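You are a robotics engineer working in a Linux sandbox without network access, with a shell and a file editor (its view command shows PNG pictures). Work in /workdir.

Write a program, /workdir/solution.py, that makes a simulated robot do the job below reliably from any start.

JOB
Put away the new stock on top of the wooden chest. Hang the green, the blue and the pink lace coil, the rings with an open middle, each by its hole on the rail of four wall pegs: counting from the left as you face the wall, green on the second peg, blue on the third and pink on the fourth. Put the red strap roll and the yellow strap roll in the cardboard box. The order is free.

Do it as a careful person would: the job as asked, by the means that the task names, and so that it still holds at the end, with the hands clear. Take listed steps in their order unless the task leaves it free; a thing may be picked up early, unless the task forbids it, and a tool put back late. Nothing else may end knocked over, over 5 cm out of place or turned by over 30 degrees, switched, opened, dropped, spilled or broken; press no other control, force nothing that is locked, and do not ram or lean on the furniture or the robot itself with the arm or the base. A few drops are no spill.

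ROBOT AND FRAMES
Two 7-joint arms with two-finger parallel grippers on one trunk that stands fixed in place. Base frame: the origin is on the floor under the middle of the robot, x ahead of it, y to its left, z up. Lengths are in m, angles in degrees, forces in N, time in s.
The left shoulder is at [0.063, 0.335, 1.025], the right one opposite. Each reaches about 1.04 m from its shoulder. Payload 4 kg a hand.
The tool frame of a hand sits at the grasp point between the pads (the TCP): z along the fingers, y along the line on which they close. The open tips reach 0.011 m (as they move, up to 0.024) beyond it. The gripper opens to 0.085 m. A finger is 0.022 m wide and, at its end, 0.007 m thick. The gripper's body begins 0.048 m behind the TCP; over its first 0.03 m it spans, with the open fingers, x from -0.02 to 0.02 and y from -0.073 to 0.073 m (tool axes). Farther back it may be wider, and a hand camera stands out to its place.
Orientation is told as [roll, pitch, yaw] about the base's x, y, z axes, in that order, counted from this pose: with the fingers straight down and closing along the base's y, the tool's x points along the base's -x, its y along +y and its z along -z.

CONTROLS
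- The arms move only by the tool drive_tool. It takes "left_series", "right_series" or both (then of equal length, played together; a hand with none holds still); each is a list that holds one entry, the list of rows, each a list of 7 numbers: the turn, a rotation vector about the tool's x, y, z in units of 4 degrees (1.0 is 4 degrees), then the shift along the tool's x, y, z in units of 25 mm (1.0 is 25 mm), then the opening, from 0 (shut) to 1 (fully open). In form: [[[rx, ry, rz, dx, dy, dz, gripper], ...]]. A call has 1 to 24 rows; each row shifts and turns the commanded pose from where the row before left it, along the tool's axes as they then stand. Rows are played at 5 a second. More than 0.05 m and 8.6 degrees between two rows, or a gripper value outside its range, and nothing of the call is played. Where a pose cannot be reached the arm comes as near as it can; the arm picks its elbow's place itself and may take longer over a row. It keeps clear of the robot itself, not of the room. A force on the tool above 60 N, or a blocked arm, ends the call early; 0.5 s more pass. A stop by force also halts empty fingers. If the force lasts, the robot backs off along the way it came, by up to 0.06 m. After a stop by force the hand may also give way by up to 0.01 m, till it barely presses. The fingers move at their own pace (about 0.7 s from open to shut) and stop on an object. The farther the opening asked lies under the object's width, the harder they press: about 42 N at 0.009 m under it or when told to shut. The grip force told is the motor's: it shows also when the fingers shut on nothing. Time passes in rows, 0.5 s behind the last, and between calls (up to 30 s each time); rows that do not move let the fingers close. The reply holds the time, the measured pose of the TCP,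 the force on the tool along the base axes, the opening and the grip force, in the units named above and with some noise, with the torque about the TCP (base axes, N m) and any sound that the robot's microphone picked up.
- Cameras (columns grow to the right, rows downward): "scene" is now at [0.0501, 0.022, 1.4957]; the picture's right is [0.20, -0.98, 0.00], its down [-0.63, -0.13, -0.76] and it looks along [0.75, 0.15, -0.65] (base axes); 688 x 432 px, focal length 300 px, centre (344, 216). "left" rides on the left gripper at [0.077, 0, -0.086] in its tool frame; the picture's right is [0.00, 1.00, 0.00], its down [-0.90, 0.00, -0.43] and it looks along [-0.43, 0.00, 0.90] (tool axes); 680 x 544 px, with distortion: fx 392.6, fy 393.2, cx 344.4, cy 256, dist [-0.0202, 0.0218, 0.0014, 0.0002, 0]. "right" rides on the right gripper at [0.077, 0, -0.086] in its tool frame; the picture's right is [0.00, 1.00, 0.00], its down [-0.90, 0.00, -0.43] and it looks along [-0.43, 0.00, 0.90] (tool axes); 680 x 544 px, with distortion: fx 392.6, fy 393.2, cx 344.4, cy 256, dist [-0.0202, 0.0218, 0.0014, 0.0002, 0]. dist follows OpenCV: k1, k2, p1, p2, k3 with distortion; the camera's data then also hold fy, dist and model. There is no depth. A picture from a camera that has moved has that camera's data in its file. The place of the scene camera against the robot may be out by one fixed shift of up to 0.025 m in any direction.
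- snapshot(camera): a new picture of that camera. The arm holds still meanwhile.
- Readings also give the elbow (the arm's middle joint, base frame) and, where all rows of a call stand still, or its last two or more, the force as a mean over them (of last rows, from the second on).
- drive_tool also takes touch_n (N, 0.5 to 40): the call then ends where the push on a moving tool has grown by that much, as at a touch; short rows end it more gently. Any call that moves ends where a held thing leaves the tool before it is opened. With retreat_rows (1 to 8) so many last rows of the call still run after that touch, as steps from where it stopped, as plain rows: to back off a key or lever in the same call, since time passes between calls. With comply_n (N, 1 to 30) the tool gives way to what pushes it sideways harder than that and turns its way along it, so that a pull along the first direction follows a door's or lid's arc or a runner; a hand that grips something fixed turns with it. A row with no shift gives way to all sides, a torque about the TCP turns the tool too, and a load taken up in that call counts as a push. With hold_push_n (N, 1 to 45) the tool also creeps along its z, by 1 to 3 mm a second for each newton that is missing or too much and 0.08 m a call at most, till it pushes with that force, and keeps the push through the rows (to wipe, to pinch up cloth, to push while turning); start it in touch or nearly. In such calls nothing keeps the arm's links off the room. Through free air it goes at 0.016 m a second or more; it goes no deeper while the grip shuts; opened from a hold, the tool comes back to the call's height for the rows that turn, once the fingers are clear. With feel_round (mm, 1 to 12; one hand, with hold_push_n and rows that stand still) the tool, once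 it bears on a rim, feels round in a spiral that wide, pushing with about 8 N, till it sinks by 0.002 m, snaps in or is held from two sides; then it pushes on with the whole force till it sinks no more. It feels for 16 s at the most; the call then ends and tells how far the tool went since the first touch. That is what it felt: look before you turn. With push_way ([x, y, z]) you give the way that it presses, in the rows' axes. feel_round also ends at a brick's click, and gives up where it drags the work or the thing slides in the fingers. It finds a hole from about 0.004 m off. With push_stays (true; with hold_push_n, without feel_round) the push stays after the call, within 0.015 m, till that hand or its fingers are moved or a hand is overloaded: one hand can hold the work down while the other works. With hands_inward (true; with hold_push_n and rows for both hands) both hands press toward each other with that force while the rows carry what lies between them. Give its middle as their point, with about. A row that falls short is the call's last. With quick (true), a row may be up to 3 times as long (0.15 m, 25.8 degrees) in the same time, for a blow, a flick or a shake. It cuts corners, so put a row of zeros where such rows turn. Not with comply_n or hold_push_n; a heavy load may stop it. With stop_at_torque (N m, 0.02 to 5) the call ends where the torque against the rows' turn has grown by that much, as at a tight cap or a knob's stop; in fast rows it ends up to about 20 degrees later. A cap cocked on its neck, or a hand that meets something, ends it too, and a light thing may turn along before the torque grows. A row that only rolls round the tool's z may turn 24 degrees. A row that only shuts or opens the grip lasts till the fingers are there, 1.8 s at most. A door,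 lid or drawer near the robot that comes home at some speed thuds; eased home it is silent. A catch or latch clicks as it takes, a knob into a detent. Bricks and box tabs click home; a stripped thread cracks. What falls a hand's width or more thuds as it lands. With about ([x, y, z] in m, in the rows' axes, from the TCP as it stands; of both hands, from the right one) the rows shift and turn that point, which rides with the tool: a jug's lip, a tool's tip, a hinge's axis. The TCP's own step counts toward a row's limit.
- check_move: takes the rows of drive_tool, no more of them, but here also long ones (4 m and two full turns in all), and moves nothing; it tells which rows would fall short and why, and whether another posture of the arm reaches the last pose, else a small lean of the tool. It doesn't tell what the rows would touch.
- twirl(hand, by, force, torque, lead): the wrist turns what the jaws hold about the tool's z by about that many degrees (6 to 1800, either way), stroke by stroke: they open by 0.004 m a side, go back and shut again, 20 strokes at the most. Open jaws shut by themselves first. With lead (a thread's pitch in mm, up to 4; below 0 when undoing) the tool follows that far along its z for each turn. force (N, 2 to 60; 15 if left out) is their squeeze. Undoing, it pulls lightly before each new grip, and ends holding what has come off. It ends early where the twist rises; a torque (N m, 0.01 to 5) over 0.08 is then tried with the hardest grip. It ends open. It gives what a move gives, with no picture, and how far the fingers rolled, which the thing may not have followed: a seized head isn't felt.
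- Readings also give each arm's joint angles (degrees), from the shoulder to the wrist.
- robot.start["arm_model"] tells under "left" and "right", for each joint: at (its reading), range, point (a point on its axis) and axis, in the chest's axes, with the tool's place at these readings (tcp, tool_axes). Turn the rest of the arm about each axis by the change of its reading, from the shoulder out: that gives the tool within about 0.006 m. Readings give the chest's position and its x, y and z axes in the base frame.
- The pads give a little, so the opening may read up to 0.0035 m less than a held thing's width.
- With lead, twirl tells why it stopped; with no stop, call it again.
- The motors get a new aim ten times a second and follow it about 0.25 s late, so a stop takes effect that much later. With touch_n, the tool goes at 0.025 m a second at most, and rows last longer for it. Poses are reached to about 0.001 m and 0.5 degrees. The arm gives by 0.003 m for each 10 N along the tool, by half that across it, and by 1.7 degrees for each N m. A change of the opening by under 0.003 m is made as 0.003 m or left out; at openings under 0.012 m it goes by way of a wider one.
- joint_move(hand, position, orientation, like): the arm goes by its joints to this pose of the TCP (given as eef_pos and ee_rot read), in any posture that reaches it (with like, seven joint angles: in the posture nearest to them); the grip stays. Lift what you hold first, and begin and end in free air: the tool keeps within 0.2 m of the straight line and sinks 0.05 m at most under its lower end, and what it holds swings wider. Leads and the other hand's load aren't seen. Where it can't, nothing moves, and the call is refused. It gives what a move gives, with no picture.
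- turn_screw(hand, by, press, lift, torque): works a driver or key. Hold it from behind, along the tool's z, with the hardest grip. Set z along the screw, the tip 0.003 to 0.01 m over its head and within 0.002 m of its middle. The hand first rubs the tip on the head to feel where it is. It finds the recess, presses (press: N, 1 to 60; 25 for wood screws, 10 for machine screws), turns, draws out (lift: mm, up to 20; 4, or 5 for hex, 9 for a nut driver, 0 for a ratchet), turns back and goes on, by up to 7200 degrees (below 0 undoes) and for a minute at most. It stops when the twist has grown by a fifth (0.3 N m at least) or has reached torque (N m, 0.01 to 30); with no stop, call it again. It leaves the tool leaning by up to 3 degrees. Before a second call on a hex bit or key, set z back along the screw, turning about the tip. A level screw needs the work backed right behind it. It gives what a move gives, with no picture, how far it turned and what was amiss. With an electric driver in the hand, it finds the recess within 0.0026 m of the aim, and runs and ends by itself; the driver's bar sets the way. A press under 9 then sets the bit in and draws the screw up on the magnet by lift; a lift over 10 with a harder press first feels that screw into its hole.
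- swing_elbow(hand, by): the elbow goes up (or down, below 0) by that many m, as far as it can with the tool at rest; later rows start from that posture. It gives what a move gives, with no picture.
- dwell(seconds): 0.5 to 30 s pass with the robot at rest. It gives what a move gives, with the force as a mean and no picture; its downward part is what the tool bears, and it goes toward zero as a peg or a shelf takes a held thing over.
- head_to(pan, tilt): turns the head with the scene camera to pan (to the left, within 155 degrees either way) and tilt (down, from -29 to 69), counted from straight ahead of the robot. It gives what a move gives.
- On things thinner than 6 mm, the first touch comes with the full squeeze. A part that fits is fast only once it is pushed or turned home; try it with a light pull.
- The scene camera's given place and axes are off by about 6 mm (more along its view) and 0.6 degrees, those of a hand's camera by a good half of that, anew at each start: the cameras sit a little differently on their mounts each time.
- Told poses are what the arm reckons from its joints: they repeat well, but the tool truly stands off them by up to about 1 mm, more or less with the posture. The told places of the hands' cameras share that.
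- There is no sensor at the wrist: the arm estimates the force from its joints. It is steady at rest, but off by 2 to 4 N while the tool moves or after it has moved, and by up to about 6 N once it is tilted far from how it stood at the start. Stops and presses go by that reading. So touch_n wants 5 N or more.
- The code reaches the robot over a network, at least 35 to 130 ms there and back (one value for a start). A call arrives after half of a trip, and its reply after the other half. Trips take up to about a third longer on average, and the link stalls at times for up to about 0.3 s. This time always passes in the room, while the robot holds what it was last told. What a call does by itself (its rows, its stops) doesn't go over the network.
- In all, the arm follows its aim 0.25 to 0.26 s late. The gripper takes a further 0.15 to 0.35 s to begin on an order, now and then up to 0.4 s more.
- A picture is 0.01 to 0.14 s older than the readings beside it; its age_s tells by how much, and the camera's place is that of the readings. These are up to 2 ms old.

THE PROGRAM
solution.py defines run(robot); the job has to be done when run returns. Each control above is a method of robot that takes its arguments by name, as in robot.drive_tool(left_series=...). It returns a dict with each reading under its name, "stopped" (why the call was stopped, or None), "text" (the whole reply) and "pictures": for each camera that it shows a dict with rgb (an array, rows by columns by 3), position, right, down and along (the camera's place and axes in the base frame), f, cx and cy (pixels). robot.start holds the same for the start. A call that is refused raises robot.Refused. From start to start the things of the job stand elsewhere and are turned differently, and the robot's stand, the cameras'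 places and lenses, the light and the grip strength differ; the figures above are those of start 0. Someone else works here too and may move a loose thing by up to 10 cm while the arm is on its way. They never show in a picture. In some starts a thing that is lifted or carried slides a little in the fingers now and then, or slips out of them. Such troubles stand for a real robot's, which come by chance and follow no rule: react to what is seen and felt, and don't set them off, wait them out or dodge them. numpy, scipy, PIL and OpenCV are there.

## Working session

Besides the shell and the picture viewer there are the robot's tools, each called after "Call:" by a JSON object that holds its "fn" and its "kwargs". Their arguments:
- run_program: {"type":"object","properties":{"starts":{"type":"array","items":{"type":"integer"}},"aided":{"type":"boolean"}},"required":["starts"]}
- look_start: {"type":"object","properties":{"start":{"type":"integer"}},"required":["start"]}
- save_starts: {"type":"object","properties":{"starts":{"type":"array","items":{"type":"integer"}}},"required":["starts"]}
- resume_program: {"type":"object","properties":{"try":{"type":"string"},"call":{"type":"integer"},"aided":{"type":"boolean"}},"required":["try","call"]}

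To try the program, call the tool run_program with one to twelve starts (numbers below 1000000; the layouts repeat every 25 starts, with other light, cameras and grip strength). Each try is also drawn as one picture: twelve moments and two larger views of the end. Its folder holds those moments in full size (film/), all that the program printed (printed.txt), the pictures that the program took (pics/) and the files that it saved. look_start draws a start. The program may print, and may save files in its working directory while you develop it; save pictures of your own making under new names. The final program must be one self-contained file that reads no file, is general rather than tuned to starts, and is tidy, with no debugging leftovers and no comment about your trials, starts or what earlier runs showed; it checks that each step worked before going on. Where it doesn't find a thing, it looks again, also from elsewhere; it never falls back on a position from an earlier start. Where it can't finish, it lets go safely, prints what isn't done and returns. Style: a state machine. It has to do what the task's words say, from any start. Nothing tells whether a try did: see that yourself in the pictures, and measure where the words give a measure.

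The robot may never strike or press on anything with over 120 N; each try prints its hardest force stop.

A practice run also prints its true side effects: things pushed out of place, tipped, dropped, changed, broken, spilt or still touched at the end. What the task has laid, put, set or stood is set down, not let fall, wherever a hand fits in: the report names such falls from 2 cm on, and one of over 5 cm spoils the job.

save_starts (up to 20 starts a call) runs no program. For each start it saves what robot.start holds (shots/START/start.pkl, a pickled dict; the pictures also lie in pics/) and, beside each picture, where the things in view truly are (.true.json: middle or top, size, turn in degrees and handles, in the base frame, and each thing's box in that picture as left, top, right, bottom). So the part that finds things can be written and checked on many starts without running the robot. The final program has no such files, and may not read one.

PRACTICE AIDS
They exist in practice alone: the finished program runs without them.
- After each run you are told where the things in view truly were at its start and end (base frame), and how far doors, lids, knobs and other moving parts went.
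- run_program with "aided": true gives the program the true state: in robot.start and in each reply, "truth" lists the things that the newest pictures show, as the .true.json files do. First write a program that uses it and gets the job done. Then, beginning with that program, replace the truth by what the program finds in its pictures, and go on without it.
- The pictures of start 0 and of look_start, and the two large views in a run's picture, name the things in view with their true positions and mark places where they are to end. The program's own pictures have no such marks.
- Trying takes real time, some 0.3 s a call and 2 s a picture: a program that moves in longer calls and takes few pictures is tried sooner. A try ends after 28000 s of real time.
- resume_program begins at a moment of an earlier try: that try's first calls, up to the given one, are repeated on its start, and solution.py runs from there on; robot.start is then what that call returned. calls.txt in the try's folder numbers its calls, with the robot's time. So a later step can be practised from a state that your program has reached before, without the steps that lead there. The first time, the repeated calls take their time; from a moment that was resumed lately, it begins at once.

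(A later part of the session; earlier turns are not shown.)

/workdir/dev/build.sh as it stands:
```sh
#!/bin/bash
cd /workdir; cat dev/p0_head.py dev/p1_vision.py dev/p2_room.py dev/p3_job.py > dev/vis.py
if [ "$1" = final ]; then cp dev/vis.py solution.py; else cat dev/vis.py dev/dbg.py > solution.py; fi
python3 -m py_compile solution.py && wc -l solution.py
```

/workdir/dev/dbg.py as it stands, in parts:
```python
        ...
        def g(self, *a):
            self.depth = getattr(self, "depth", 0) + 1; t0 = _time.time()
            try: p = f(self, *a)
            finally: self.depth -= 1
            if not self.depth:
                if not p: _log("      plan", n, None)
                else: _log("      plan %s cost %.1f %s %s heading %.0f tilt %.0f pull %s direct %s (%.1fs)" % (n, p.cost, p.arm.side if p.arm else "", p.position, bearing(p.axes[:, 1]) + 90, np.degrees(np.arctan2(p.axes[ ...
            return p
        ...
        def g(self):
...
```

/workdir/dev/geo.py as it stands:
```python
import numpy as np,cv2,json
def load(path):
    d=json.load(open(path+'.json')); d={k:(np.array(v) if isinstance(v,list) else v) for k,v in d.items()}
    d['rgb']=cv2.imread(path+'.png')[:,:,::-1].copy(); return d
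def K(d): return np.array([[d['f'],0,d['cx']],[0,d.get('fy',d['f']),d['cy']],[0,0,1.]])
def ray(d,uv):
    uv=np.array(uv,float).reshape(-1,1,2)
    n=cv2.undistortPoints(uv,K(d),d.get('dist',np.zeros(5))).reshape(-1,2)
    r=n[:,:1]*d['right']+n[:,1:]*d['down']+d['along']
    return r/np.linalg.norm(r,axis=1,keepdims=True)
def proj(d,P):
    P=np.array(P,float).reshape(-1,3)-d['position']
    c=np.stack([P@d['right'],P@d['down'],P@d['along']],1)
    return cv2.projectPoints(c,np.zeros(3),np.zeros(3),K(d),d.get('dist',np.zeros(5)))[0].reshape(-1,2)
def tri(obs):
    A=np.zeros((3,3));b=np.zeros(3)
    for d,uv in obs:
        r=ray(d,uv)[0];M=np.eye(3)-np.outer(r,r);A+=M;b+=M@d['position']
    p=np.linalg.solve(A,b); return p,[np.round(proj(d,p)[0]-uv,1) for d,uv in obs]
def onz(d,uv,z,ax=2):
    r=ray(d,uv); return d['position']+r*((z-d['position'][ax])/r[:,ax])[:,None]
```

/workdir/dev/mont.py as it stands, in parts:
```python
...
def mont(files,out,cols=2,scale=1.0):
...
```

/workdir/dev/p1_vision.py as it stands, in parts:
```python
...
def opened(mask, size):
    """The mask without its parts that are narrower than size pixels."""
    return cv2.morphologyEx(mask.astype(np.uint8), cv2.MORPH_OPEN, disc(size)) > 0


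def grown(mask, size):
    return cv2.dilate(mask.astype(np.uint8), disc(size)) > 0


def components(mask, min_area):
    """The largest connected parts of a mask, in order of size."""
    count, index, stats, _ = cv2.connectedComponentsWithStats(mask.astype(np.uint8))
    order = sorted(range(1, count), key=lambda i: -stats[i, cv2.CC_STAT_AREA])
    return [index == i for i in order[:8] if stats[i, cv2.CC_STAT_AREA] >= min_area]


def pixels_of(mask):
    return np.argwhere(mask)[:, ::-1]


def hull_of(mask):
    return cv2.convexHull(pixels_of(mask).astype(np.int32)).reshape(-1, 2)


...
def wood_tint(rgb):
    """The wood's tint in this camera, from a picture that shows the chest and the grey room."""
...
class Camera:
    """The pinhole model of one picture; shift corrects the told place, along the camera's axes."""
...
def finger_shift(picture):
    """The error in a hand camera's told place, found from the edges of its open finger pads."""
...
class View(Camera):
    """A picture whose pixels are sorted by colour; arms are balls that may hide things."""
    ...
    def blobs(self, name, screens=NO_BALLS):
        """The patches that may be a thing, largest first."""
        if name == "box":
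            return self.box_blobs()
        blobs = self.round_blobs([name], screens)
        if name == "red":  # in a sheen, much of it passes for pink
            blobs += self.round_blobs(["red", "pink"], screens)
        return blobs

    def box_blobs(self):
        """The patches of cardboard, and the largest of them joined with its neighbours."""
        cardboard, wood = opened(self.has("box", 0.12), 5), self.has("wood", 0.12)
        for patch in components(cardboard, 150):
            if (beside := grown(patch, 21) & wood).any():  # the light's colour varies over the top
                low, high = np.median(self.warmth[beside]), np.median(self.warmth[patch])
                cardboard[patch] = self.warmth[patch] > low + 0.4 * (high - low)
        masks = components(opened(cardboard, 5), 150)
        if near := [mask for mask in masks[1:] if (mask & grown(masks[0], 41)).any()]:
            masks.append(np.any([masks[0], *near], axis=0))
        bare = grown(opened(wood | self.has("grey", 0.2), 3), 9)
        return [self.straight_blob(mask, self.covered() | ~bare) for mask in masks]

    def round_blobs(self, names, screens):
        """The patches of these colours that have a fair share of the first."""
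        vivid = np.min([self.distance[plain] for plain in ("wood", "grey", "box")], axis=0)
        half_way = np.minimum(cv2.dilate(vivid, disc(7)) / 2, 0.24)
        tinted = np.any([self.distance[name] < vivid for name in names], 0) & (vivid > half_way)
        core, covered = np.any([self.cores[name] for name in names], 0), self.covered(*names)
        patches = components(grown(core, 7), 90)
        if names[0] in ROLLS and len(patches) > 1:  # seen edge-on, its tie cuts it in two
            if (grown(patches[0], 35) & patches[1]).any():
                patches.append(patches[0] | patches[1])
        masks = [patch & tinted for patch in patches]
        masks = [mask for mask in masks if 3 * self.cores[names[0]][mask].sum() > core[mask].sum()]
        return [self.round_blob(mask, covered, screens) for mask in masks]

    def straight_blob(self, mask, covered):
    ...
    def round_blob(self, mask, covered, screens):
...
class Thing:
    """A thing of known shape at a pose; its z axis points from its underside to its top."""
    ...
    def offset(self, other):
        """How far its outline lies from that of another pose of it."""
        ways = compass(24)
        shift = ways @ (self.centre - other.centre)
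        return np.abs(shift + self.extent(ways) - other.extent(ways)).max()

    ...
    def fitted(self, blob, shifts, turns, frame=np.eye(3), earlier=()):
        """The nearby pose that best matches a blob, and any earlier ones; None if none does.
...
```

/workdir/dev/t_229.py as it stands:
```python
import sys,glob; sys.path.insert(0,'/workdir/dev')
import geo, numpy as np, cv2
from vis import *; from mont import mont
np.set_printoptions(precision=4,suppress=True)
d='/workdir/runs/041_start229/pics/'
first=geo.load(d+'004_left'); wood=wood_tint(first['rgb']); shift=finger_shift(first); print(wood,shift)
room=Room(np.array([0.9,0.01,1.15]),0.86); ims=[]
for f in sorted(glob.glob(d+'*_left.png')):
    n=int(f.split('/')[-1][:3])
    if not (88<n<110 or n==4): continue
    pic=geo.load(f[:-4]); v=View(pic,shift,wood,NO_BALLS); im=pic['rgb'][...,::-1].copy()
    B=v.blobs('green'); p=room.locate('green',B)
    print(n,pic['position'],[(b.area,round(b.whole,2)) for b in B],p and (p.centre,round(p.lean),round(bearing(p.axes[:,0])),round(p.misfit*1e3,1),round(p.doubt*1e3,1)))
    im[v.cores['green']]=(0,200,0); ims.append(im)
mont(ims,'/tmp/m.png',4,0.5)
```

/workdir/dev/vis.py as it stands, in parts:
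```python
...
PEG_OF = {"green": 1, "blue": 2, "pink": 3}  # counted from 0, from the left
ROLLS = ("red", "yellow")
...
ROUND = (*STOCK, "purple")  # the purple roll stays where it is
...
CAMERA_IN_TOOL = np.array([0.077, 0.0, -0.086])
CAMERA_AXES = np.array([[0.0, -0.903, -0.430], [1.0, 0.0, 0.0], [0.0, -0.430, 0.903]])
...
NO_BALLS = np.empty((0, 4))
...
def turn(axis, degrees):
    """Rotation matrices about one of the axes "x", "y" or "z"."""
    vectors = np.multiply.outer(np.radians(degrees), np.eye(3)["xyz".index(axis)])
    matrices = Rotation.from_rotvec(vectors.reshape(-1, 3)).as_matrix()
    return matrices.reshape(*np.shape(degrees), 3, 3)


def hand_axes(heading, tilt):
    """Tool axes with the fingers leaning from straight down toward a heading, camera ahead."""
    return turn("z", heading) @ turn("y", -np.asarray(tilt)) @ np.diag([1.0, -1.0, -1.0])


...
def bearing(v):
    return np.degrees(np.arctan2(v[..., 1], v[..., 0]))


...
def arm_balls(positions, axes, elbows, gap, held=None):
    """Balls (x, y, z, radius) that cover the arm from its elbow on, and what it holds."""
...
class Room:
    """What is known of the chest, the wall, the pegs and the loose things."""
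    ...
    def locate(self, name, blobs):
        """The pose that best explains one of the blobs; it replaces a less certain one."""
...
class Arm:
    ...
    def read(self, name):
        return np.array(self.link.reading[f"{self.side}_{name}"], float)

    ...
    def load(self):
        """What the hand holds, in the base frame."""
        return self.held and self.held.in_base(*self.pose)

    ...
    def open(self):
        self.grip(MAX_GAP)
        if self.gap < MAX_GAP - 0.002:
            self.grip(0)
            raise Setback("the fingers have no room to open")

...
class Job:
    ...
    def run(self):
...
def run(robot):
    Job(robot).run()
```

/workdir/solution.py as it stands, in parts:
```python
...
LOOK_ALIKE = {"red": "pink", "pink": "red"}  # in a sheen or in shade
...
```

View /tmp/m.png

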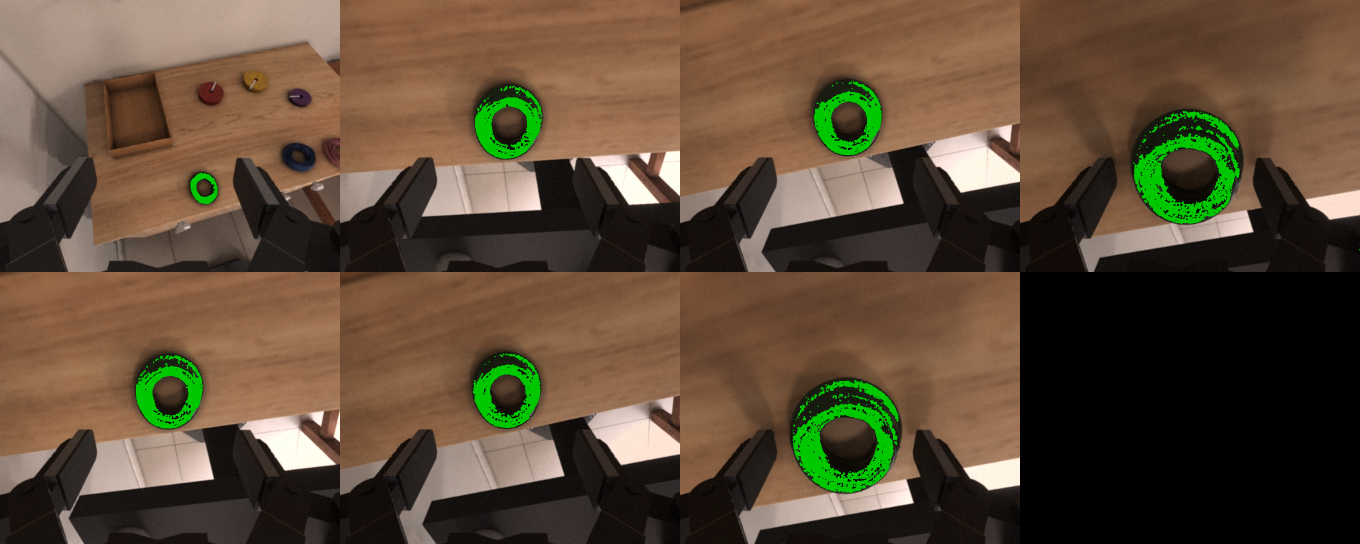

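```bash
cd /workdir && cp dev/vis.py dev/vis_prev.py && mkdir -p dev/old/v10 && cp dev/p*.py dev/old/v10/ && python3 - <<'E'
def sub(path, old, new):
    s=open(path).read(); assert s.count(old)==1,(path,old,s.count(old)); open(path,'w').write(s.replace(old,new))
P='dev/p1_vision.py'
sub(P,'''def pixels_of(mask):
''','''def with_unions(masks):
    """The masks, and the first joined with the next ones near it: shade or a tie may part them."""
    near = [mask for mask in masks[1:] if (mask & grown(masks[0], 41)).any()]
    return masks + [np.any([masks[0], *near[:count]], axis=0) for count in (1, 2)[: len(near)]]


def pixels_of(mask):
''')
sub(P,'''        """The patches of cardboard, and the largest of them joined with its neighbours."""
''','''        """The patches whose tint is that of cardboard, also when set against the wood nearby."""
''')
sub(P,'''        masks = components(opened(cardboard, 5), 150)
        if near := [mask for mask in masks[1:] if (mask & grown(masks[0], 41)).any()]:
            masks.append(np.any([masks[0], *near], axis=0))
''','''        masks = with_unions(components(opened(cardboard, 5), 150))
''')
sub(P,'''            if (beside := grown(patch, 21) & wood).any():  # the light's colour varies over the top
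''','''            if (beside := grown(patch, 21) & wood).any():
''')
sub(P,'''        patches = components(grown(core, 7), 90)
        if names[0] in ROLLS and len(patches) > 1:  # seen edge-on, its tie cuts it in two
            if (grown(patches[0], 35) & patches[1]).any():
                patches.append(patches[0] | patches[1])
        masks = [patch & tinted for patch in patches]
''','''        masks = [patch & tinted for patch in with_unions(components(grown(core, 7), 90))]
''')
sub(P,'''        """The patches that may be a thing, largest first."""
''','''        """The patches that may be a thing."""
''')
E
dev/build.sh final; awk 'length>100' solution.py; python3 dev/t_229.py | tail -7
cat > dev/t_union.py <<'E'
# round things in all pictures of unaided runs: where does the joined candidate win, and by how much?
import sys,glob; sys.path.insert(0,'/workdir/dev')
import geo, numpy as np, cv2, multiprocessing as mp, time
import vis, vis_prev
from vis import *
np.set_printoptions(precision=4,suppress=True)
def one(run):
    out=[]; wood={}; shift={}; T={vis:0,vis_prev:0}
    for f in sorted(glob.glob(run+'/pics/*.png'))[3:]:
        cam=f[:-4].split('_')[-1]; pic=geo.load(f[:-4])
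        if cam not in wood: wood[cam]=wood_tint(pic['rgb']); shift[cam]=finger_shift(pic) if cam!='scene' else np.zeros(3)
        if cam!='scene' and pic['position'][2]>1.38: continue
        arms=NO_BALLS
        if cam!='scene':
            A=Camera(pic).axes@CAMERA_AXES.T; p=pic['position']-A@CAMERA_IN_TOOL
            arms=np.concatenate([arm_balls(p,A,p-0.6*A[:,2],g) for g in (0.085,0.074)])
        V={m:m.View(pic,shift[cam],wood[cam],arms) for m in T}
        for name in ROUND:
            B={m:V[m].blobs(name) for m in T}
            if [b.area for b in B[vis]]==[b.area for b in B[vis_prev]]: continue
            r={}
            for m in T:
                t0=time.time()
                if cam!='scene' and A[2,2]>-0.5:
                    if name not in PEG_OF: r[m]=None; continue
                    ax=hand_axes(bearing(A[:,2]),82); g=m.Thing(name,p+0.012*A[:,2],ax@turn('x',180))
                    ps=[q for b in B[m] if (q:=g.fitted(b,(0.008,0.002,0.004),(3,8,40),A))]; r[m]=min(ps,key=lambda q:q.misfit,default=None)
                else:
                    room=m.Room(np.array([0.99,0.0,1.15]),0.86); room.over_chest=lambda q,margin: 0.42<q[0]<1.02 and abs(q[1])<0.45; r[m]=room.locate(name,B[m])
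                T[m]+=time.time()-t0
            a,b=r[vis_prev],r[vis]
            if bool(a)!=bool(b) or (a and a.offset(b)>0.001):
                out.append('%s %s %s old %s new %s'%(run[-3:],f.split('/')[-1][:-4],name,*[q and '%s lean %.0f mf %.1f'%(q.centre,q.lean,q.misfit*1e3) for q in (a,b)]))
    return out+['%s extra time %.1f'%(run[-3:],T[vis]-T[vis_prev])]
with mp.Pool(2) as p:
    for o in p.imap(one,sorted(glob.glob('/workdir/runs/04[01]_*'))+sorted(glob.glob('/workdir/runs/036_*'))): print('\n'.join(o),flush=True)
E
OMP_NUM_THREADS=1 nohup python3 dev/t_union.py > /tmp/union.txt 2>&1 &
sleep 540; cat /tmp/union.txt
```

```text
1693 solution.py
4 [0.4253 0.2543 1.3299] [(np.int64(2039), np.float64(1.0))] (array([0.5021, 0.1544, 0.8708]), 0, 171, np.float64(0.3), np.float64(6.1))
91 [0.584  0.1461 1.0423] [(np.int64(10637), np.float64(1.0))] (array([0.5013, 0.1532, 0.8714]), 0, -20, np.float64(0.6), np.float64(3.7))
94 [0.5767 0.1349 1.0427] [(np.int64(10578), np.float64(1.0))] (array([0.5004, 0.1531, 0.8714]), 0, -22, np.float64(0.7), np.float64(3.9))
96 [0.5766 0.1345 0.9629] [(np.int64(18846), np.float64(1.0)), (np.int64(3869), np.float64(1.0)), (np.int64(540), np.float64(1.0)), (np.int64(196), np.float64(1.0)), (np.int64(97), np.float64(1.0)), (np.int64(22715), np.float64(1.0)), (np.int64(23255), np.float64(1.0))] (array([0.5011, 0.1527, 0.8702]), 0, -24, np.float64(0.5), np.float64(2.9))
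104 [0.5804 0.1397 1.0439] [(np.int64(11164), np.float64(1.0))] (array([0.5013, 0.153 , 0.8717]), 0, 161, np.float64(0.5), np.float64(3.5))
106 [0.5767 0.1323 1.0425] [(np.int64(10633), np.float64(1.0))] (array([0.5008, 0.1528, 0.8716]), 0, -21, np.float64(0.7), np.float64(3.9))
109 [0.5749 0.1341 0.9643] [(np.int64(24706), np.float64(1.0))] (array([0.5015, 0.1528, 0.8704]), 0, 158, np.float64(0.3), np.float64(2.5))
212 extra time 0.1
213 158_right purple old [ 0.6685 -0.2263  0.8935] lean 81 mf 1.5 new [ 0.6906 -0.211   0.8659] lean 0 mf 0.5
213 extra time 0.0
214 194_right red old None new [ 0.59   -0.2218  0.8689] lean 0 mf 0.4
214 extra time 0.1
215 extra time 0.2
216 extra time 0.1
217 140_right red old None new [ 0.6141 -0.1812  0.8689] lean 0 mf 1.1
217 extra time 0.1
218 extra time -0.0
219 064_left pink old [0.7505 0.0757 0.8892] lean 75 mf 1.3 new [0.7354 0.0868 0.871 ] lean 0 mf 0.2
219 extra time 0.2
220 106_left yellow old [0.6811 0.2729 0.8716] lean 0 mf 2.4 new [0.6754 0.2841 0.9064] lean 57 mf 0.9
220 extra time 1.2
221 103_right yellow old None new [0.722  0.2961 0.8692] lean 0 mf 3.5
221 extra time 0.6
222 extra time 0.0
223 049_left pink old [0.6652 0.1088 0.8708] lean 0 mf 2.1 new [0.6646 0.11   0.871 ] lean 0 mf 0.2
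223 extra time 0.4
224 030_right green old None new [0.5324 0.1205 0.871 ] lean 0 mf 0.9
224 096_left green old [0.5266 0.1218 0.8689] lean 0 mf 0.7 new [0.5319 0.1229 0.871 ] lean 0 mf 0.4
224 extra time 0.2
225 extra time -0.0
226 extra time 0.0
227 extra time 0.1
228 extra time 0.0
229 055_left red old [0.7068 0.2611 0.8691] lean 0 mf 3.3 new [0.706  0.26   0.8691] lean 0 mf 3.0
229 096_left green old [0.4931 0.1545 0.8678] lean 10 mf 0.9 new [0.5011 0.1527 0.8702] lean 0 mf 0.5
229 extra time 0.5
230 extra time 0.0
231 extra time 1.1
232 extra time 0.0
233 134_left green old [0.528  0.0838 0.8696] lean 0 mf 0.9 new [0.5299 0.0838 0.8704] lean 0 mf 0.3
233 extra time 0.3
234 extra time 0.1
```

```bash
cd /workdir && sleep 200; tail -n +34 /tmp/union.txt; cat > dev/t_rp.py <<'E'
import sys,glob; sys.path.insert(0,'/workdir/dev')
import geo, numpy as np, cv2
from vis import *; from mont import mont
ims=[]
for run,f in (('040_start214','194_right'),('040_start217','140_right'),('040_start219','064_left'),('040_start223','049_left')):
    d=f'/workdir/runs/{run}/pics/'; cam=f.split('_')[1]
    first=geo.load(sorted(glob.glob(d+f'*_{cam}.png'))[1][:-4]); wood=wood_tint(first['rgb'])
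    pic=geo.load(d+f); v=View(pic,np.zeros(3),wood,NO_BALLS); im=pic['rgb'][...,::-1].copy(); im2=im.copy()
    im2[v.cores['red']]=(0,0,255); im2[v.cores['pink']]=(255,150,255); ims+=[im,im2]; print(run,v.cores['red'].sum(),v.cores['pink'].sum())
mont(ims,'/tmp/m.png',4,0.5)
E
python3 dev/t_rp.py
```

```text
233 extra time 0.3
234 extra time 0.1
235 extra time 0.1
200 extra time 0.0
201 extra time 0.3
202 027_right green old None new [0.5653 0.0986 0.871 ] lean 0 mf 0.2
202 extra time 0.3
203 extra time 0.1
204 extra time 0.6
205 extra time 0.3
206 133_right red old None new [ 0.5359 -0.2196  0.8689] lean 0 mf 0.4
206 extra time 0.2
040_start214 8453 27414
040_start217 1523 6858
040_start219 28544 13886
040_start223 37183 6560
```

View /tmp/m.png

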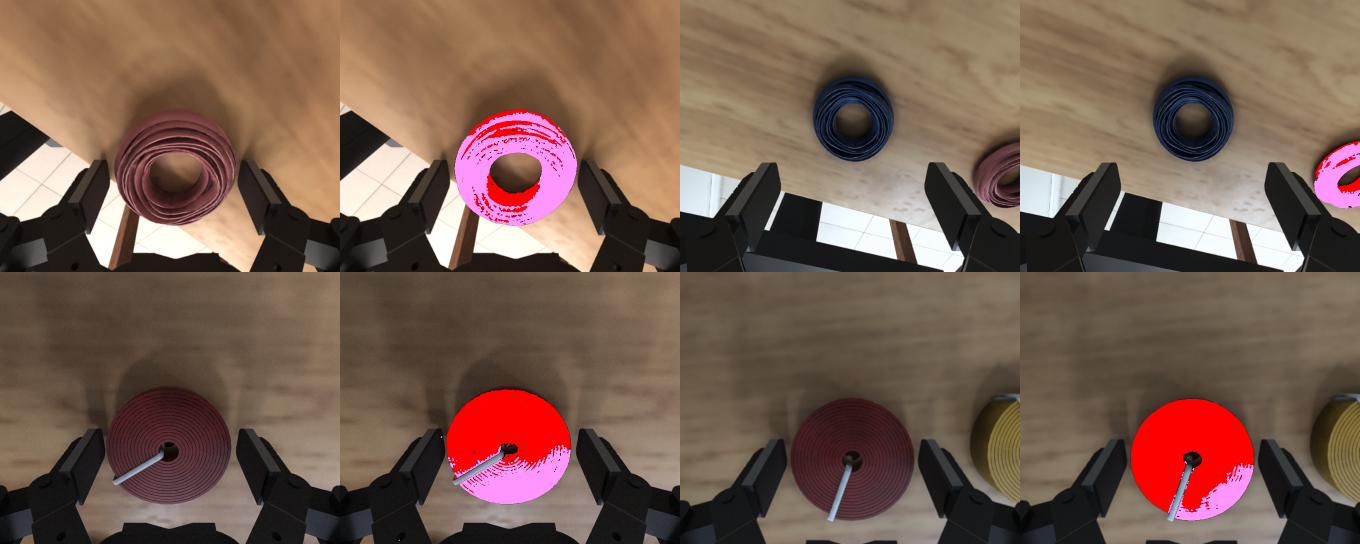

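```bash
cd /workdir && pkill -f t_union.py; python3 - <<'E'
def sub(path, old, new):
    s=open(path).read(); assert s.count(old)==1,(path,old,s.count(old)); open(path,'w').write(s.replace(old,new))
P='dev/p1_vision.py'
sub(P,'''        masks = [mask for mask in masks if 3 * self.cores[names[0]][mask].sum() > core[mask].sum()]
        return [self.round_blob(mask, covered, screens) for mask in masks]
''','''        masks = [mask for mask in masks if mask.any() and self.share(names[0], mask) > 1 / 3]
        return [self.round_blob(mask, covered, screens) for mask in masks]

    def share(self, name, mask):
        """How much of a colour and its look-alike, within a mask's outline, is that colour."""
        inside = cv2.fillConvexPoly(np.zeros(mask.shape, np.uint8), hull_of(mask), 1) > 0
        own = self.cores[name] & inside
        return own.sum() / ((own | self.cores[LOOK_ALIKE.get(name, name)] & inside).sum() + 1)
''')
E
dev/build.sh final; awk 'length>100' solution.py; OMP_NUM_THREADS=1 nohup python3 dev/t_union.py > /tmp/union.txt 2>&1 &
sleep 575; grep -v extra /tmp/union.txt; grep -c extra /tmp/union.txt
```

```text
1699 solution.py
213 158_right purple old [ 0.6685 -0.2263  0.8935] lean 81 mf 1.5 new [ 0.6906 -0.211   0.8659] lean 0 mf 0.5
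219 064_left pink old [0.7505 0.0757 0.8892] lean 75 mf 1.3 new [0.7354 0.0868 0.871 ] lean 0 mf 0.2
220 106_left yellow old [0.6811 0.2729 0.8716] lean 0 mf 2.4 new [0.6754 0.2841 0.9064] lean 57 mf 0.9
221 103_right yellow old None new [0.722  0.2961 0.8692] lean 0 mf 3.5
221 172_right red old [ 0.5926 -0.2829  0.869 ] lean 0 mf 0.4 new None
221 174_right red old [ 0.5927 -0.2825  0.869 ] lean 0 mf 0.5 new None
223 049_left pink old [0.6652 0.1088 0.8708] lean 0 mf 2.1 new [0.6646 0.11   0.871 ] lean 0 mf 0.2
224 030_right green old None new [0.5324 0.1205 0.871 ] lean 0 mf 0.9
224 096_left green old [0.5266 0.1218 0.8689] lean 0 mf 0.7 new [0.5319 0.1229 0.871 ] lean 0 mf 0.4
229 055_left red old [0.7068 0.2611 0.8691] lean 0 mf 3.3 new [0.706  0.26   0.8691] lean 0 mf 3.0
229 096_left green old [0.4931 0.1545 0.8678] lean 10 mf 0.9 new [0.5011 0.1527 0.8702] lean 0 mf 0.5
21
```

```bash
sleep 420; grep -v extra /tmp/union.txt | tail -n +12; grep -c extra /tmp/union.txt
```

```text
233 134_left green old [0.528  0.0838 0.8696] lean 0 mf 0.9 new [0.5299 0.0838 0.8704] lean 0 mf 0.3
202 027_right green old None new [0.5653 0.0986 0.871 ] lean 0 mf 0.2
36
```

```bash
cd /workdir && sed -e "s#sorted(glob.glob('/workdir/runs/04\[01\]_\*'))+sorted(glob.glob('/workdir/runs/036_\*'))#[r for r in sorted(glob.glob('/workdir/runs/0[23]*_*')) if r.split('/')[-1][:3] in ('020','021','023','024','026','027','028','030','031','032','035')]#" -e "s/for name in ROUND:/for name in ('red','pink'):/" dev/t_union.py > dev/t_union2.py; ls runs | cut -c1-3 | uniq -c | tr '\n' ' '; OMP_NUM_THREADS=1 python3 dev/t_union2.py > /tmp/union2.txt 2>&1; grep -v extra /tmp/union2.txt; grep -c extra /tmp/union2.txt
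```

```text
      1 002       1 003       1 004       1 005       1 006       1 007      12 008       1 009       1 010       1 011       1 012       2 013       1 014       1 015       6 016       6 017       2 018       2 019       4 020       4 021       2 022      12 023       4 024       1 025       1 026       1 027       1 028       6 030       6 031       3 032       1 033       9 034       4 035      12 036       1 037       1 038       1 039      12 040      12 041 
Still running in the background as job /tmp/bash_jobs.1000/e39cdbdcca0a (pid 10420).
```

```bash
cat /tmp/bash_jobs.1000/e39cdbdcca0a/stdout | tail -60; cat /tmp/bash_jobs.1000/e39cdbdcca0a/stderr
```

```text
      1 002       1 003       1 004       1 005       1 006       1 007      12 008       1 009       1 010       1 011       1 012       2 013       1 014       1 015       6 016       6 017       2 018       2 019       4 020       4 021       2 022      12 023       4 024       1 025       1 026       1 027       1 028       6 030       6 031       3 032       1 033       9 034       4 035      12 036       1 037       1 038       1 039      12 040      12 041 t52 027_right red old [ 0.77   -0.1078  0.8689] lean 0 mf 3.4 new [ 0.7707 -0.1026  0.8688] lean 0 mf 1.0
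t52 027_right red old [ 0.7693 -0.1093  0.8689] lean 0 mf 3.5 new [ 0.7704 -0.1043  0.8688] lean 0 mf 1.1
t58 245_left red old [0.7473 0.0683 0.8946] lean 72 mf 1.2 new [0.7472 0.069  0.8948] lean 70 mf 1.0
105 153_right pink old [ 0.5804 -0.2141  0.8692] lean 0 mf 0.5 new [ 0.581  -0.2154  0.87  ] lean 0 mf 0.4
110 027_right pink old None new [ 0.6216 -0.1926  0.871 ] lean 0 mf 0.8
131 163_right pink old [ 0.5421 -0.2227  0.8685] lean 0 mf 0.7 new [ 0.5384 -0.2248  0.867 ] lean 20 mf 0.2
t40 116_left pink old [0.7026 0.2365 0.871 ] lean 0 mf 3.7 new [0.6908 0.2349 0.871 ] lean 0 mf 3.1
46
```

Call:
{"fn": "run_program", "kwargs": {"starts": [236,237,238,239,240,241,242,243,244,245,246,247], "aided": false}}

```text
start 236: the program ran to its end; ended at 343 s after 152 calls; force stops 0; side effects: none; picture: runs/042_start236/film.png
truly, at the start (base frame, m): lace coil middle [0.571, -0.01, 0.871], turned 102.0 degrees; third coil peg top [0.885, -0.07, 1.162], turned -90.0 degrees; lace coil middle [0.549, 0.182, 0.871], turned 110.0 degrees; second coil peg top [0.885, 0.09, 1.162], turned -90.0 degrees; lace coil middle [0.537, -0.185, 0.871], turned 88.0 degrees; fourth coil peg top [0.885, -0.23, 1.162], turned -90.0 degrees; wide strap roll middle [0.866, 0.029, 0.869], turned 4.0 degrees; order box middle [0.806, 0.327, 0.885], turned -155.0 degrees; wide strap roll middle [0.87, -0.098, 0.869], turned 145.0 degrees
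truly, at the end (base frame, m): lace coil middle [0.884, -0.069, 1.143], turned 78.0 degrees; third coil peg top [0.885, -0.07, 1.162], turned -90.0 degrees; lace coil middle [0.881, 0.09, 1.145], turned 11.0 degrees; second coil peg top [0.885, 0.09, 1.162], turned -90.0 degrees; lace coil middle [0.885, -0.23, 1.143], turned 25.0 degrees; fourth coil peg top [0.885, -0.23, 1.162], turned -90.0 degrees; wide strap roll middle [0.785, 0.331, 0.873], turned 83.0 degrees; order box middle [0.806, 0.327, 0.885], turned -155.0 degrees; wide strap roll middle [0.865, 0.342, 0.873], turned 175.0 degrees; small spray bottle middle [0.05, -0.55, 0.872], turned 0.0 degrees
truly, parts that move: top stock chest drawer slides from 0 (shut) to 343 (open) mm: 0 at the start, 0 to 0 on the way, 0 at the end; second stock chest drawer slides from 0 (shut) to 343 (open) mm: 0 at the start, 0 to 0 on the way, 0 at the end
GRASP: the fingers met something on the way down

start 237: the program ran to its end; ended at 290 s after 138 calls; force stops 0; side effects: none; picture: runs/042_start237/film.png
truly, at the start (base frame, m): lace coil middle [0.554, 0.015, 0.871], turned 150.0 degrees; third coil peg top [0.885, -0.07, 1.162], turned -90.0 degrees; lace coil middle [0.544, 0.148, 0.871], turned 128.0 degrees; second coil peg top [0.885, 0.09, 1.162], turned -90.0 degrees; lace coil middle [0.591, -0.105, 0.871], turned 153.0 degrees; fourth coil peg top [0.885, -0.23, 1.162], turned -90.0 degrees; wide strap roll middle [0.7, 0.168, 0.869], turned 56.0 degrees; order box middle [0.759, 0.351, 0.885], turned -179.0 degrees; wide strap roll middle [0.8, 0.001, 0.869], turned 127.0 degrees
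truly, at the end (base frame, m): lace coil middle [0.879, -0.07, 1.146], turned -177.0 degrees; third coil peg top [0.885, -0.07, 1.162], turned -90.0 degrees; lace coil middle [0.884, 0.09, 1.145], turned 27.0 degrees; second coil peg top [0.885, 0.09, 1.162], turned -90.0 degrees; lace coil middle [0.883, -0.231, 1.144], turned 7.0 degrees; fourth coil peg top [0.885, -0.23, 1.162], turned -90.0 degrees; wide strap roll middle [0.719, 0.337, 0.873], turned 31.0 degrees; order box middle [0.759, 0.351, 0.885], turned -179.0 degrees; wide strap roll middle [0.81, 0.341, 0.873], turned 98.0 degrees; small spray bottle middle [0.05, -0.55, 0.872], turned 0.0 degrees
truly, parts that move: top stock chest drawer slides from 0 (shut) to 343 (open) mm: 0 at the start, 0 to 0 on the way, 0 at the end; second stock chest drawer slides from 0 (shut) to 343 (open) mm: 0 at the start, 0 to 0 on the way, 0 at the end
GRASP: the red one is not between the fingers as it should be

start 238: the program ran to its end; ended at 329 s after 149 calls; force stops 0; side effects: none; picture: runs/042_start238/film.png
truly, at the start (base frame, m): lace coil middle [0.597, -0.063, 0.871], turned -131.0 degrees; third coil peg top [0.885, -0.07, 1.162], turned -90.0 degrees; lace coil middle [0.605, 0.106, 0.871], turned -100.0 degrees; second coil peg top [0.885, 0.09, 1.162], turned -90.0 degrees; lace coil middle [0.566, -0.243, 0.871], turned -35.0 degrees; fourth coil peg top [0.885, -0.23, 1.162], turned -90.0 degrees; wide strap roll middle [0.712, 0.027, 0.869], turned -98.0 degrees; order box middle [0.767, 0.279, 0.885], turned -24.0 degrees; wide strap roll middle [0.727, -0.316, 0.869], turned -39.0 degrees
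truly, at the end (base frame, m): lace coil middle [0.884, -0.07, 1.145], turned -56.0 degrees; third coil peg top [0.885, -0.07, 1.162], turned -90.0 degrees; lace coil middle [0.881, 0.09, 1.143], turned 8.0 degrees; second coil peg top [0.885, 0.09, 1.162], turned -90.0 degrees; lace coil middle [0.895, -0.23, 1.142], turned 125.0 degrees; fourth coil peg top [0.885, -0.23, 1.162], turned -90.0 degrees; wide strap roll middle [0.747, 0.302, 0.873], turned -72.0 degrees; order box middle [0.767, 0.279, 0.885], turned -24.0 degrees; wide strap roll middle [0.829, 0.266, 0.873], turned -9.0 degrees; small spray bottle middle [0.05, -0.55, 0.872], turned 0.0 degrees; narrow strap roll middle [0.693, -0.21, 0.866], turned 78.0 degrees
truly, parts that move: top stock chest drawer slides from 0 (shut) to 343 (open) mm: 0 at the start, 0 to 0 on the way, 0 at the end; second stock chest drawer slides from 0 (shut) to 343 (open) mm: 0 at the start, 0 to 0 on the way, 0 at the end; bench power switch turns from -14 (shut) to 14 (open) degrees: -14 at the start, -14 to -14 on the way, -14 at the end
GRASP: the fingers met something on the way down

start 239: the program ran to its end; ended at 429 s after 204 calls; force stops 0; side effects: none; picture: runs/042_start239/film.png
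truly, at the start (base frame, m): lace coil middle [0.628, -0.053, 0.871], turned -7.0 degrees; third coil peg top [0.935, -0.12, 1.162], turned -90.0 degrees; lace coil middle [0.629, 0.071, 0.871], turned -93.0 degrees; second coil peg top [0.935, 0.04, 1.162], turned -90.0 degrees; lace coil middle [0.588, -0.223, 0.871], turned -144.0 degrees; fourth coil peg top [0.935, -0.28, 1.162], turned -90.0 degrees; wide strap roll middle [0.956, 0.033, 0.869], turned -45.0 degrees; order box middle [0.86, 0.195, 0.885], turned 8.0 degrees; wide strap roll middle [0.957, -0.252, 0.869], turned -103.0 degrees
truly, at the end (base frame, m): lace coil middle [0.934, -0.119, 1.143], turned 74.0 degrees; third coil peg top [0.935, -0.12, 1.162], turned -90.0 degrees; lace coil middle [0.932, 0.04, 1.143], turned 22.0 degrees; second coil peg top [0.935, 0.04, 1.162], turned -90.0 degrees; lace coil middle [0.945, -0.278, 1.143], turned 111.0 degrees; fourth coil peg top [0.935, -0.28, 1.162], turned -90.0 degrees; wide strap roll middle [0.914, 0.178, 0.873], turned -30.0 degrees; order box middle [0.86, 0.195, 0.885], turned 8.0 degrees; wide strap roll middle [0.84, 0.204, 0.873], turned -129.0 degrees; small spray bottle trigger middle [0.069, -0.6, 0.94], turned to -0.0 degrees (shut 0.0, open 20.0); small spray bottle middle [0.1, -0.6, 0.872], turned 0.0 degrees
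truly, parts that move: top stock chest drawer slides from 0 (shut) to 343 (open) mm: 0 at the start, 0 to 0 on the way, 0 at the end; second stock chest drawer slides from 0 (shut) to 343 (open) mm: 0 at the start, 0 to 0 on the way, 0 at the end; bench power switch turns from -14 (shut) to 14 (open) degrees: -14 at the start, -14 to -14 on the way, -14 at the end; small spray bottle trigger turns from 0 (shut) to 20 (open) degrees: -0 at the start, -0 to -0 on the way, -0 at the end
BOX: stopped in row 4 (left hand): the held thing left the tool; the commanded pose is now the measured one
GRASP: the fingers met something on the way down
HANG: stopped in row 3 (right hand): the held thing left the tool; the commanded pose is now the measured one

start 240: the program ran to its end; ended at 300 s after 143 calls; force stops 0; side effects: none; picture: runs/042_start240/film.png
truly, at the start (base frame, m): lace coil middle [0.514, -0.022, 0.871], turned -22.0 degrees; third coil peg top [0.835, -0.07, 1.162], turned -90.0 degrees; lace coil middle [0.52, 0.121, 0.871], turned 11.0 degrees; second coil peg top [0.835, 0.09, 1.162], turned -90.0 degrees; lace coil middle [0.5, -0.251, 0.871], turned 175.0 degrees; fourth coil peg top [0.835, -0.23, 1.162], turned -90.0 degrees; wide strap roll middle [0.816, 0.029, 0.869], turned -69.0 degrees; order box middle [0.734, 0.288, 0.885], turned -139.0 degrees; wide strap roll middle [0.655, -0.052, 0.869], turned -160.0 degrees
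truly, at the end (base frame, m): lace coil middle [0.837, -0.07, 1.142], turned 149.0 degrees; third coil peg top [0.835, -0.07, 1.162], turned -90.0 degrees; lace coil middle [0.829, 0.09, 1.143], turned 29.0 degrees; second coil peg top [0.835, 0.09, 1.162], turned -90.0 degrees; lace coil middle [0.839, -0.231, 1.143], turned 114.0 degrees; fourth coil peg top [0.835, -0.23, 1.162], turned -90.0 degrees; wide strap roll middle [0.709, 0.251, 0.873], turned -138.0 degrees; order box middle [0.734, 0.288, 0.885], turned -139.0 degrees; wide strap roll middle [0.764, 0.299, 0.882], turned -149.0 degrees; narrow strap roll middle [0.668, -0.21, 0.866], turned 78.0 degrees
truly, parts that move: top stock chest drawer slides from 0 (shut) to 343 (open) mm: 0 at the start, 0 to 0 on the way, 0 at the end; second stock chest drawer slides from 0 (shut) to 343 (open) mm: 0 at the start, 0 to 0 on the way, 0 at the end
GRASP: the left arm fell short

start 241: the program ran to its end; ended at 279 s after 123 calls; force stops 0; side effects: none; picture: runs/042_start241/film.png
truly, at the start (base frame, m): lace coil middle [0.657, -0.03, 0.871], turned 178.0 degrees; third coil peg top [0.935, -0.07, 1.162], turned -90.0 degrees; lace coil middle [0.644, 0.1, 0.871], turned 168.0 degrees; second coil peg top [0.935, 0.09, 1.162], turned -90.0 degrees; lace coil middle [0.622, -0.18, 0.871], turned -87.0 degrees; fourth coil peg top [0.935, -0.23, 1.162], turned -90.0 degrees; wide strap roll middle [0.85, 0.099, 0.869], turned 70.0 degrees; order box middle [0.816, 0.29, 0.885], turned 97.0 degrees; wide strap roll middle [0.846, -0.092, 0.869], turned -125.0 degrees
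truly, at the end (base frame, m): lace coil middle [0.929, -0.07, 1.146], turned 176.0 degrees; third coil peg top [0.935, -0.07, 1.162], turned -90.0 degrees; lace coil middle [0.928, 0.09, 1.146], turned 85.0 degrees; second coil peg top [0.935, 0.09, 1.162], turned -90.0 degrees; lace coil middle [0.928, -0.23, 1.144], turned 22.0 degrees; fourth coil peg top [0.935, -0.23, 1.162], turned -90.0 degrees; wide strap roll middle [0.83, 0.239, 0.873], turned 73.0 degrees; order box middle [0.816, 0.29, 0.885], turned 97.0 degrees; wide strap roll middle [0.835, 0.332, 0.873], turned -62.0 degrees
truly, parts that move: top stock chest drawer slides from 0 (shut) to 343 (open) mm: 0 at the start, 0 to 0 on the way, 0 at the end; bench power switch turns from -14 (shut) to 14 (open) degrees: -14 at the start, -14 to -14 on the way, -14 at the end; second stock chest drawer slides from 0 (shut) to 343 (open) mm: 0 at the start, 0 to 0 on the way, 0 at the end

start 242: the program ran to its end; ended at 334 s after 155 calls; force stops 0; side effects: none; picture: runs/042_start242/film.png
truly, at the start (base frame, m): lace coil middle [0.612, -0.002, 0.871], turned -154.0 degrees; third coil peg top [0.885, -0.07, 1.162], turned -90.0 degrees; lace coil middle [0.585, 0.111, 0.871], turned -159.0 degrees; second coil peg top [0.885, 0.09, 1.162], turned -90.0 degrees; lace coil middle [0.61, -0.182, 0.871], turned -2.0 degrees; fourth coil peg top [0.885, -0.23, 1.162], turned -90.0 degrees; wide strap roll middle [0.834, -0.017, 0.869], turned 152.0 degrees; order box middle [0.768, 0.338, 0.885], turned 173.0 degrees; wide strap roll middle [0.851, -0.162, 0.869], turned 25.0 degrees
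truly, at the end (base frame, m): lace coil middle [0.884, -0.07, 1.145], turned -38.0 degrees; third coil peg top [0.885, -0.07, 1.162], turned -90.0 degrees; lace coil middle [0.885, 0.089, 1.145], turned 76.0 degrees; second coil peg top [0.885, 0.09, 1.162], turned -90.0 degrees; lace coil middle [0.886, -0.23, 1.143], turned 110.0 degrees; fourth coil peg top [0.885, -0.23, 1.162], turned -90.0 degrees; wide strap roll middle [0.82, 0.333, 0.873], turned 165.0 degrees; order box middle [0.769, 0.338, 0.885], turned 173.0 degrees; wide strap roll middle [0.74, 0.341, 0.873], turned 73.0 degrees; small spray bottle middle [0.05, -0.55, 0.872], turned 0.0 degrees
truly, parts that move: top stock chest drawer slides from 0 (shut) to 343 (open) mm: 0 at the start, 0 to 0 on the way, 0 at the end; second stock chest drawer slides from 0 (shut) to 343 (open) mm: 0 at the start, 0 to 0 on the way, 0 at the end
GRASP: the fingers met something on the way down

start 243: the program ran to its end; ended at 269 s after 128 calls; force stops 0; side effects: none; picture: runs/042_start243/film.png
truly, at the start (base frame, m): lace coil middle [0.532, -0.085, 0.871], turned -164.0 degrees; third coil peg top [0.835, -0.07, 1.162], turned -90.0 degrees; lace coil middle [0.512, 0.171, 0.871], turned -121.0 degrees; second coil peg top [0.835, 0.09, 1.162], turned -90.0 degrees; lace coil middle [0.487, -0.235, 0.871], turned -143.0 degrees; fourth coil peg top [0.835, -0.23, 1.162], turned -90.0 degrees; wide strap roll middle [0.851, 0.133, 0.869], turned -99.0 degrees; order box middle [0.74, 0.33, 0.885], turned 0.0 degrees; wide strap roll middle [0.816, -0.006, 0.869], turned -87.0 degrees
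truly, at the end (base frame, m): lace coil middle [0.834, -0.07, 1.145], turned -163.0 degrees; third coil peg top [0.835, -0.07, 1.162], turned -90.0 degrees; lace coil middle [0.838, 0.09, 1.144], turned 11.0 degrees; second coil peg top [0.835, 0.09, 1.162], turned -90.0 degrees; lace coil middle [0.849, -0.231, 1.142], turned 43.0 degrees; fourth coil peg top [0.835, -0.23, 1.162], turned -90.0 degrees; wide strap roll middle [0.722, 0.345, 0.873], turned -44.0 degrees; order box middle [0.74, 0.33, 0.885], turned 0.0 degrees; wide strap roll middle [0.801, 0.317, 0.873], turned -102.0 degrees
truly, parts that move: top stock chest drawer slides from 0 (shut) to 343 (open) mm: 0 at the start, 0 to 0 on the way, 0 at the end; second stock chest drawer slides from 0 (shut) to 343 (open) mm: 0 at the start, 0 to 0 on the way, 0 at the end

start 244: the program ran to its end; ended at 303 s after 143 calls; force stops 0; side effects: none; picture: runs/042_start244/film.png
truly, at the start (base frame, m): lace coil middle [0.602, -0.014, 0.871], turned 97.0 degrees; third coil peg top [0.935, -0.07, 1.162], turned -90.0 degrees; lace coil middle [0.611, 0.149, 0.871], turned 96.0 degrees; second coil peg top [0.935, 0.09, 1.162], turned -90.0 degrees; lace coil middle [0.623, -0.218, 0.871], turned -125.0 degrees; fourth coil peg top [0.935, -0.23, 1.162], turned -90.0 degrees; wide strap roll middle [0.756, 0.002, 0.869], turned 157.0 degrees; order box middle [0.717, 0.303, 0.885], turned -168.0 degrees; wide strap roll middle [0.923, -0.083, 0.869], turned -160.0 degrees
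truly, at the end (base frame, m): lace coil middle [0.93, -0.069, 1.143], turned 79.0 degrees; third coil peg top [0.935, -0.07, 1.162], turned -90.0 degrees; lace coil middle [0.934, 0.09, 1.145], turned 6.0 degrees; second coil peg top [0.935, 0.09, 1.162], turned -90.0 degrees; lace coil middle [0.928, -0.231, 1.144], turned 9.0 degrees; fourth coil peg top [0.935, -0.23, 1.162], turned -90.0 degrees; wide strap roll middle [0.682, 0.283, 0.873], turned 144.0 degrees; order box middle [0.717, 0.303, 0.885], turned -168.0 degrees; wide strap roll middle [0.769, 0.302, 0.873], turned -174.0 degrees
truly, parts that move: top stock chest drawer slides from 0 (shut) to 343 (open) mm: 0 at the start, 0 to 0 on the way, 0 at the end; second stock chest drawer slides from 0 (shut) to 343 (open) mm: 0 at the start, 0 to 0 on the way, 0 at the end

start 245: the program ran to its end; ended at 337 s after 156 calls; force stops 0; side effects: none; picture: runs/042_start245/film.png
truly, at the start (base frame, m): lace coil middle [0.635, -0.105, 0.871], turned 85.0 degrees; third coil peg top [0.935, -0.07, 1.162], turned -90.0 degrees; lace coil middle [0.617, 0.09, 0.871], turned -61.0 degrees; second coil peg top [0.935, 0.09, 1.162], turned -90.0 degrees; lace coil middle [0.584, -0.291, 0.871], turned 175.0 degrees; fourth coil peg top [0.935, -0.23, 1.162], turned -90.0 degrees; wide strap roll middle [0.866, 0.06, 0.869], turned -157.0 degrees; order box middle [0.722, 0.251, 0.885], turned 168.0 degrees; wide strap roll middle [0.905, -0.107, 0.869], turned 76.0 degrees
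truly, at the end (base frame, m): lace coil middle [0.933, -0.069, 1.143], turned 86.0 degrees; third coil peg top [0.935, -0.07, 1.162], turned -90.0 degrees; lace coil middle [0.931, 0.09, 1.143], turned 30.0 degrees; second coil peg top [0.935, 0.09, 1.162], turned -90.0 degrees; lace coil middle [0.933, -0.231, 1.144], turned 47.0 degrees; fourth coil peg top [0.935, -0.23, 1.162], turned -90.0 degrees; wide strap roll middle [0.759, 0.23, 0.873], turned 165.0 degrees; order box middle [0.722, 0.251, 0.885], turned 168.0 degrees; wide strap roll middle [0.688, 0.282, 0.873], turned -155.0 degrees; small spray bottle middle [0.1, -0.55, 0.872], turned 0.0 degrees
truly, parts that move: top stock chest drawer slides from 0 (shut) to 343 (open) mm: 0 at the start, 0 to 0 on the way, 0 at the end; second stock chest drawer slides from 0 (shut) to 343 (open) mm: 0 at the start, 0 to 0 on the way, 0 at the end; burnisher switch turns from -14 (shut) to 14 (open) degrees: -14 at the start, -14 to -14 on the way, -14 at the end
GRASP: stopped in row 4 (right hand): the held thing left the tool; the commanded pose is now the measured one

start 246: the program ran to its end; ended at 281 s after 123 calls; force stops 0; side effects: none; picture: runs/042_start246/film.png
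truly, at the start (base frame, m): lace coil middle [0.592, -0.057, 0.871], turned -84.0 degrees; third coil peg top [0.885, -0.07, 1.162], turned -90.0 degrees; lace coil middle [0.541, 0.101, 0.871], turned -90.0 degrees; second coil peg top [0.885, 0.09, 1.162], turned -90.0 degrees; lace coil middle [0.589, -0.285, 0.871], turned 30.0 degrees; fourth coil peg top [0.885, -0.23, 1.162], turned -90.0 degrees; wide strap roll middle [0.682, 0.059, 0.869], turned -37.0 degrees; order box middle [0.668, 0.251, 0.885], turned -6.0 degrees; wide strap roll middle [0.796, -0.101, 0.869], turned 125.0 degrees
truly, at the end (base frame, m): lace coil middle [0.881, -0.07, 1.145], turned -39.0 degrees; third coil peg top [0.885, -0.07, 1.162], turned -90.0 degrees; lace coil middle [0.879, 0.09, 1.143], turned 27.0 degrees; second coil peg top [0.885, 0.09, 1.162], turned -90.0 degrees; lace coil middle [0.889, -0.23, 1.143], turned 175.0 degrees; fourth coil peg top [0.885, -0.23, 1.162], turned -90.0 degrees; wide strap roll middle [0.639, 0.228, 0.873], turned -94.0 degrees; order box middle [0.668, 0.251, 0.885], turned -6.0 degrees; wide strap roll middle [0.713, 0.271, 0.873], turned 165.0 degrees; small spray bottle middle [0.05, -0.55, 0.872], turned 0.0 degrees
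truly, parts that move: top stock chest drawer slides from 0 (shut) to 343 (open) mm: 0 at the start, 0 to 0 on the way, 0 at the end; second stock chest drawer slides from 0 (shut) to 343 (open) mm: 0 at the start, 0 to 0 on the way, 0 at the end

start 247: the program ran to its end; ended at 268 s after 125 calls; force stops 0; side effects: none; picture: runs/042_start247/film.png
truly, at the start (base frame, m): lace coil middle [0.577, -0.01, 0.871], turned -152.0 degrees; third coil peg top [0.885, -0.07, 1.162], turned -90.0 degrees; lace coil middle [0.531, 0.101, 0.871], turned -90.0 degrees; second coil peg top [0.885, 0.09, 1.162], turned -90.0 degrees; lace coil middle [0.585, -0.159, 0.871], turned -174.0 degrees; fourth coil peg top [0.885, -0.23, 1.162], turned -90.0 degrees; wide strap roll middle [0.883, 0.117, 0.869], turned -29.0 degrees; order box middle [0.672, 0.246, 0.885], turned 85.0 degrees; wide strap roll middle [0.792, -0.169, 0.869], turned -164.0 degrees
truly, at the end (base frame, m): lace coil middle [0.882, -0.07, 1.145], turned -35.0 degrees; third coil peg top [0.885, -0.07, 1.162], turned -90.0 degrees; lace coil middle [0.879, 0.09, 1.143], turned 40.0 degrees; second coil peg top [0.885, 0.09, 1.162], turned -90.0 degrees; lace coil middle [0.885, -0.231, 1.144], turned 42.0 degrees; fourth coil peg top [0.885, -0.23, 1.162], turned -90.0 degrees; wide strap roll middle [0.684, 0.204, 0.873], turned -43.0 degrees; order box middle [0.672, 0.246, 0.885], turned 85.0 degrees; wide strap roll middle [0.687, 0.283, 0.873], turned -134.0 degrees; small spray bottle middle [0.05, -0.55, 0.872], turned 0.0 degrees; narrow strap roll middle [0.691, -0.21, 0.866], turned 78.0 degrees
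truly, parts that move: top stock chest drawer slides from 0 (shut) to 343 (open) mm: 0 at the start, 0 to 0 on the way, 0 at the end; second stock chest drawer slides from 0 (shut) to 343 (open) mm: 0 at the start, 0 to 0 on the way, 0 at the end
```

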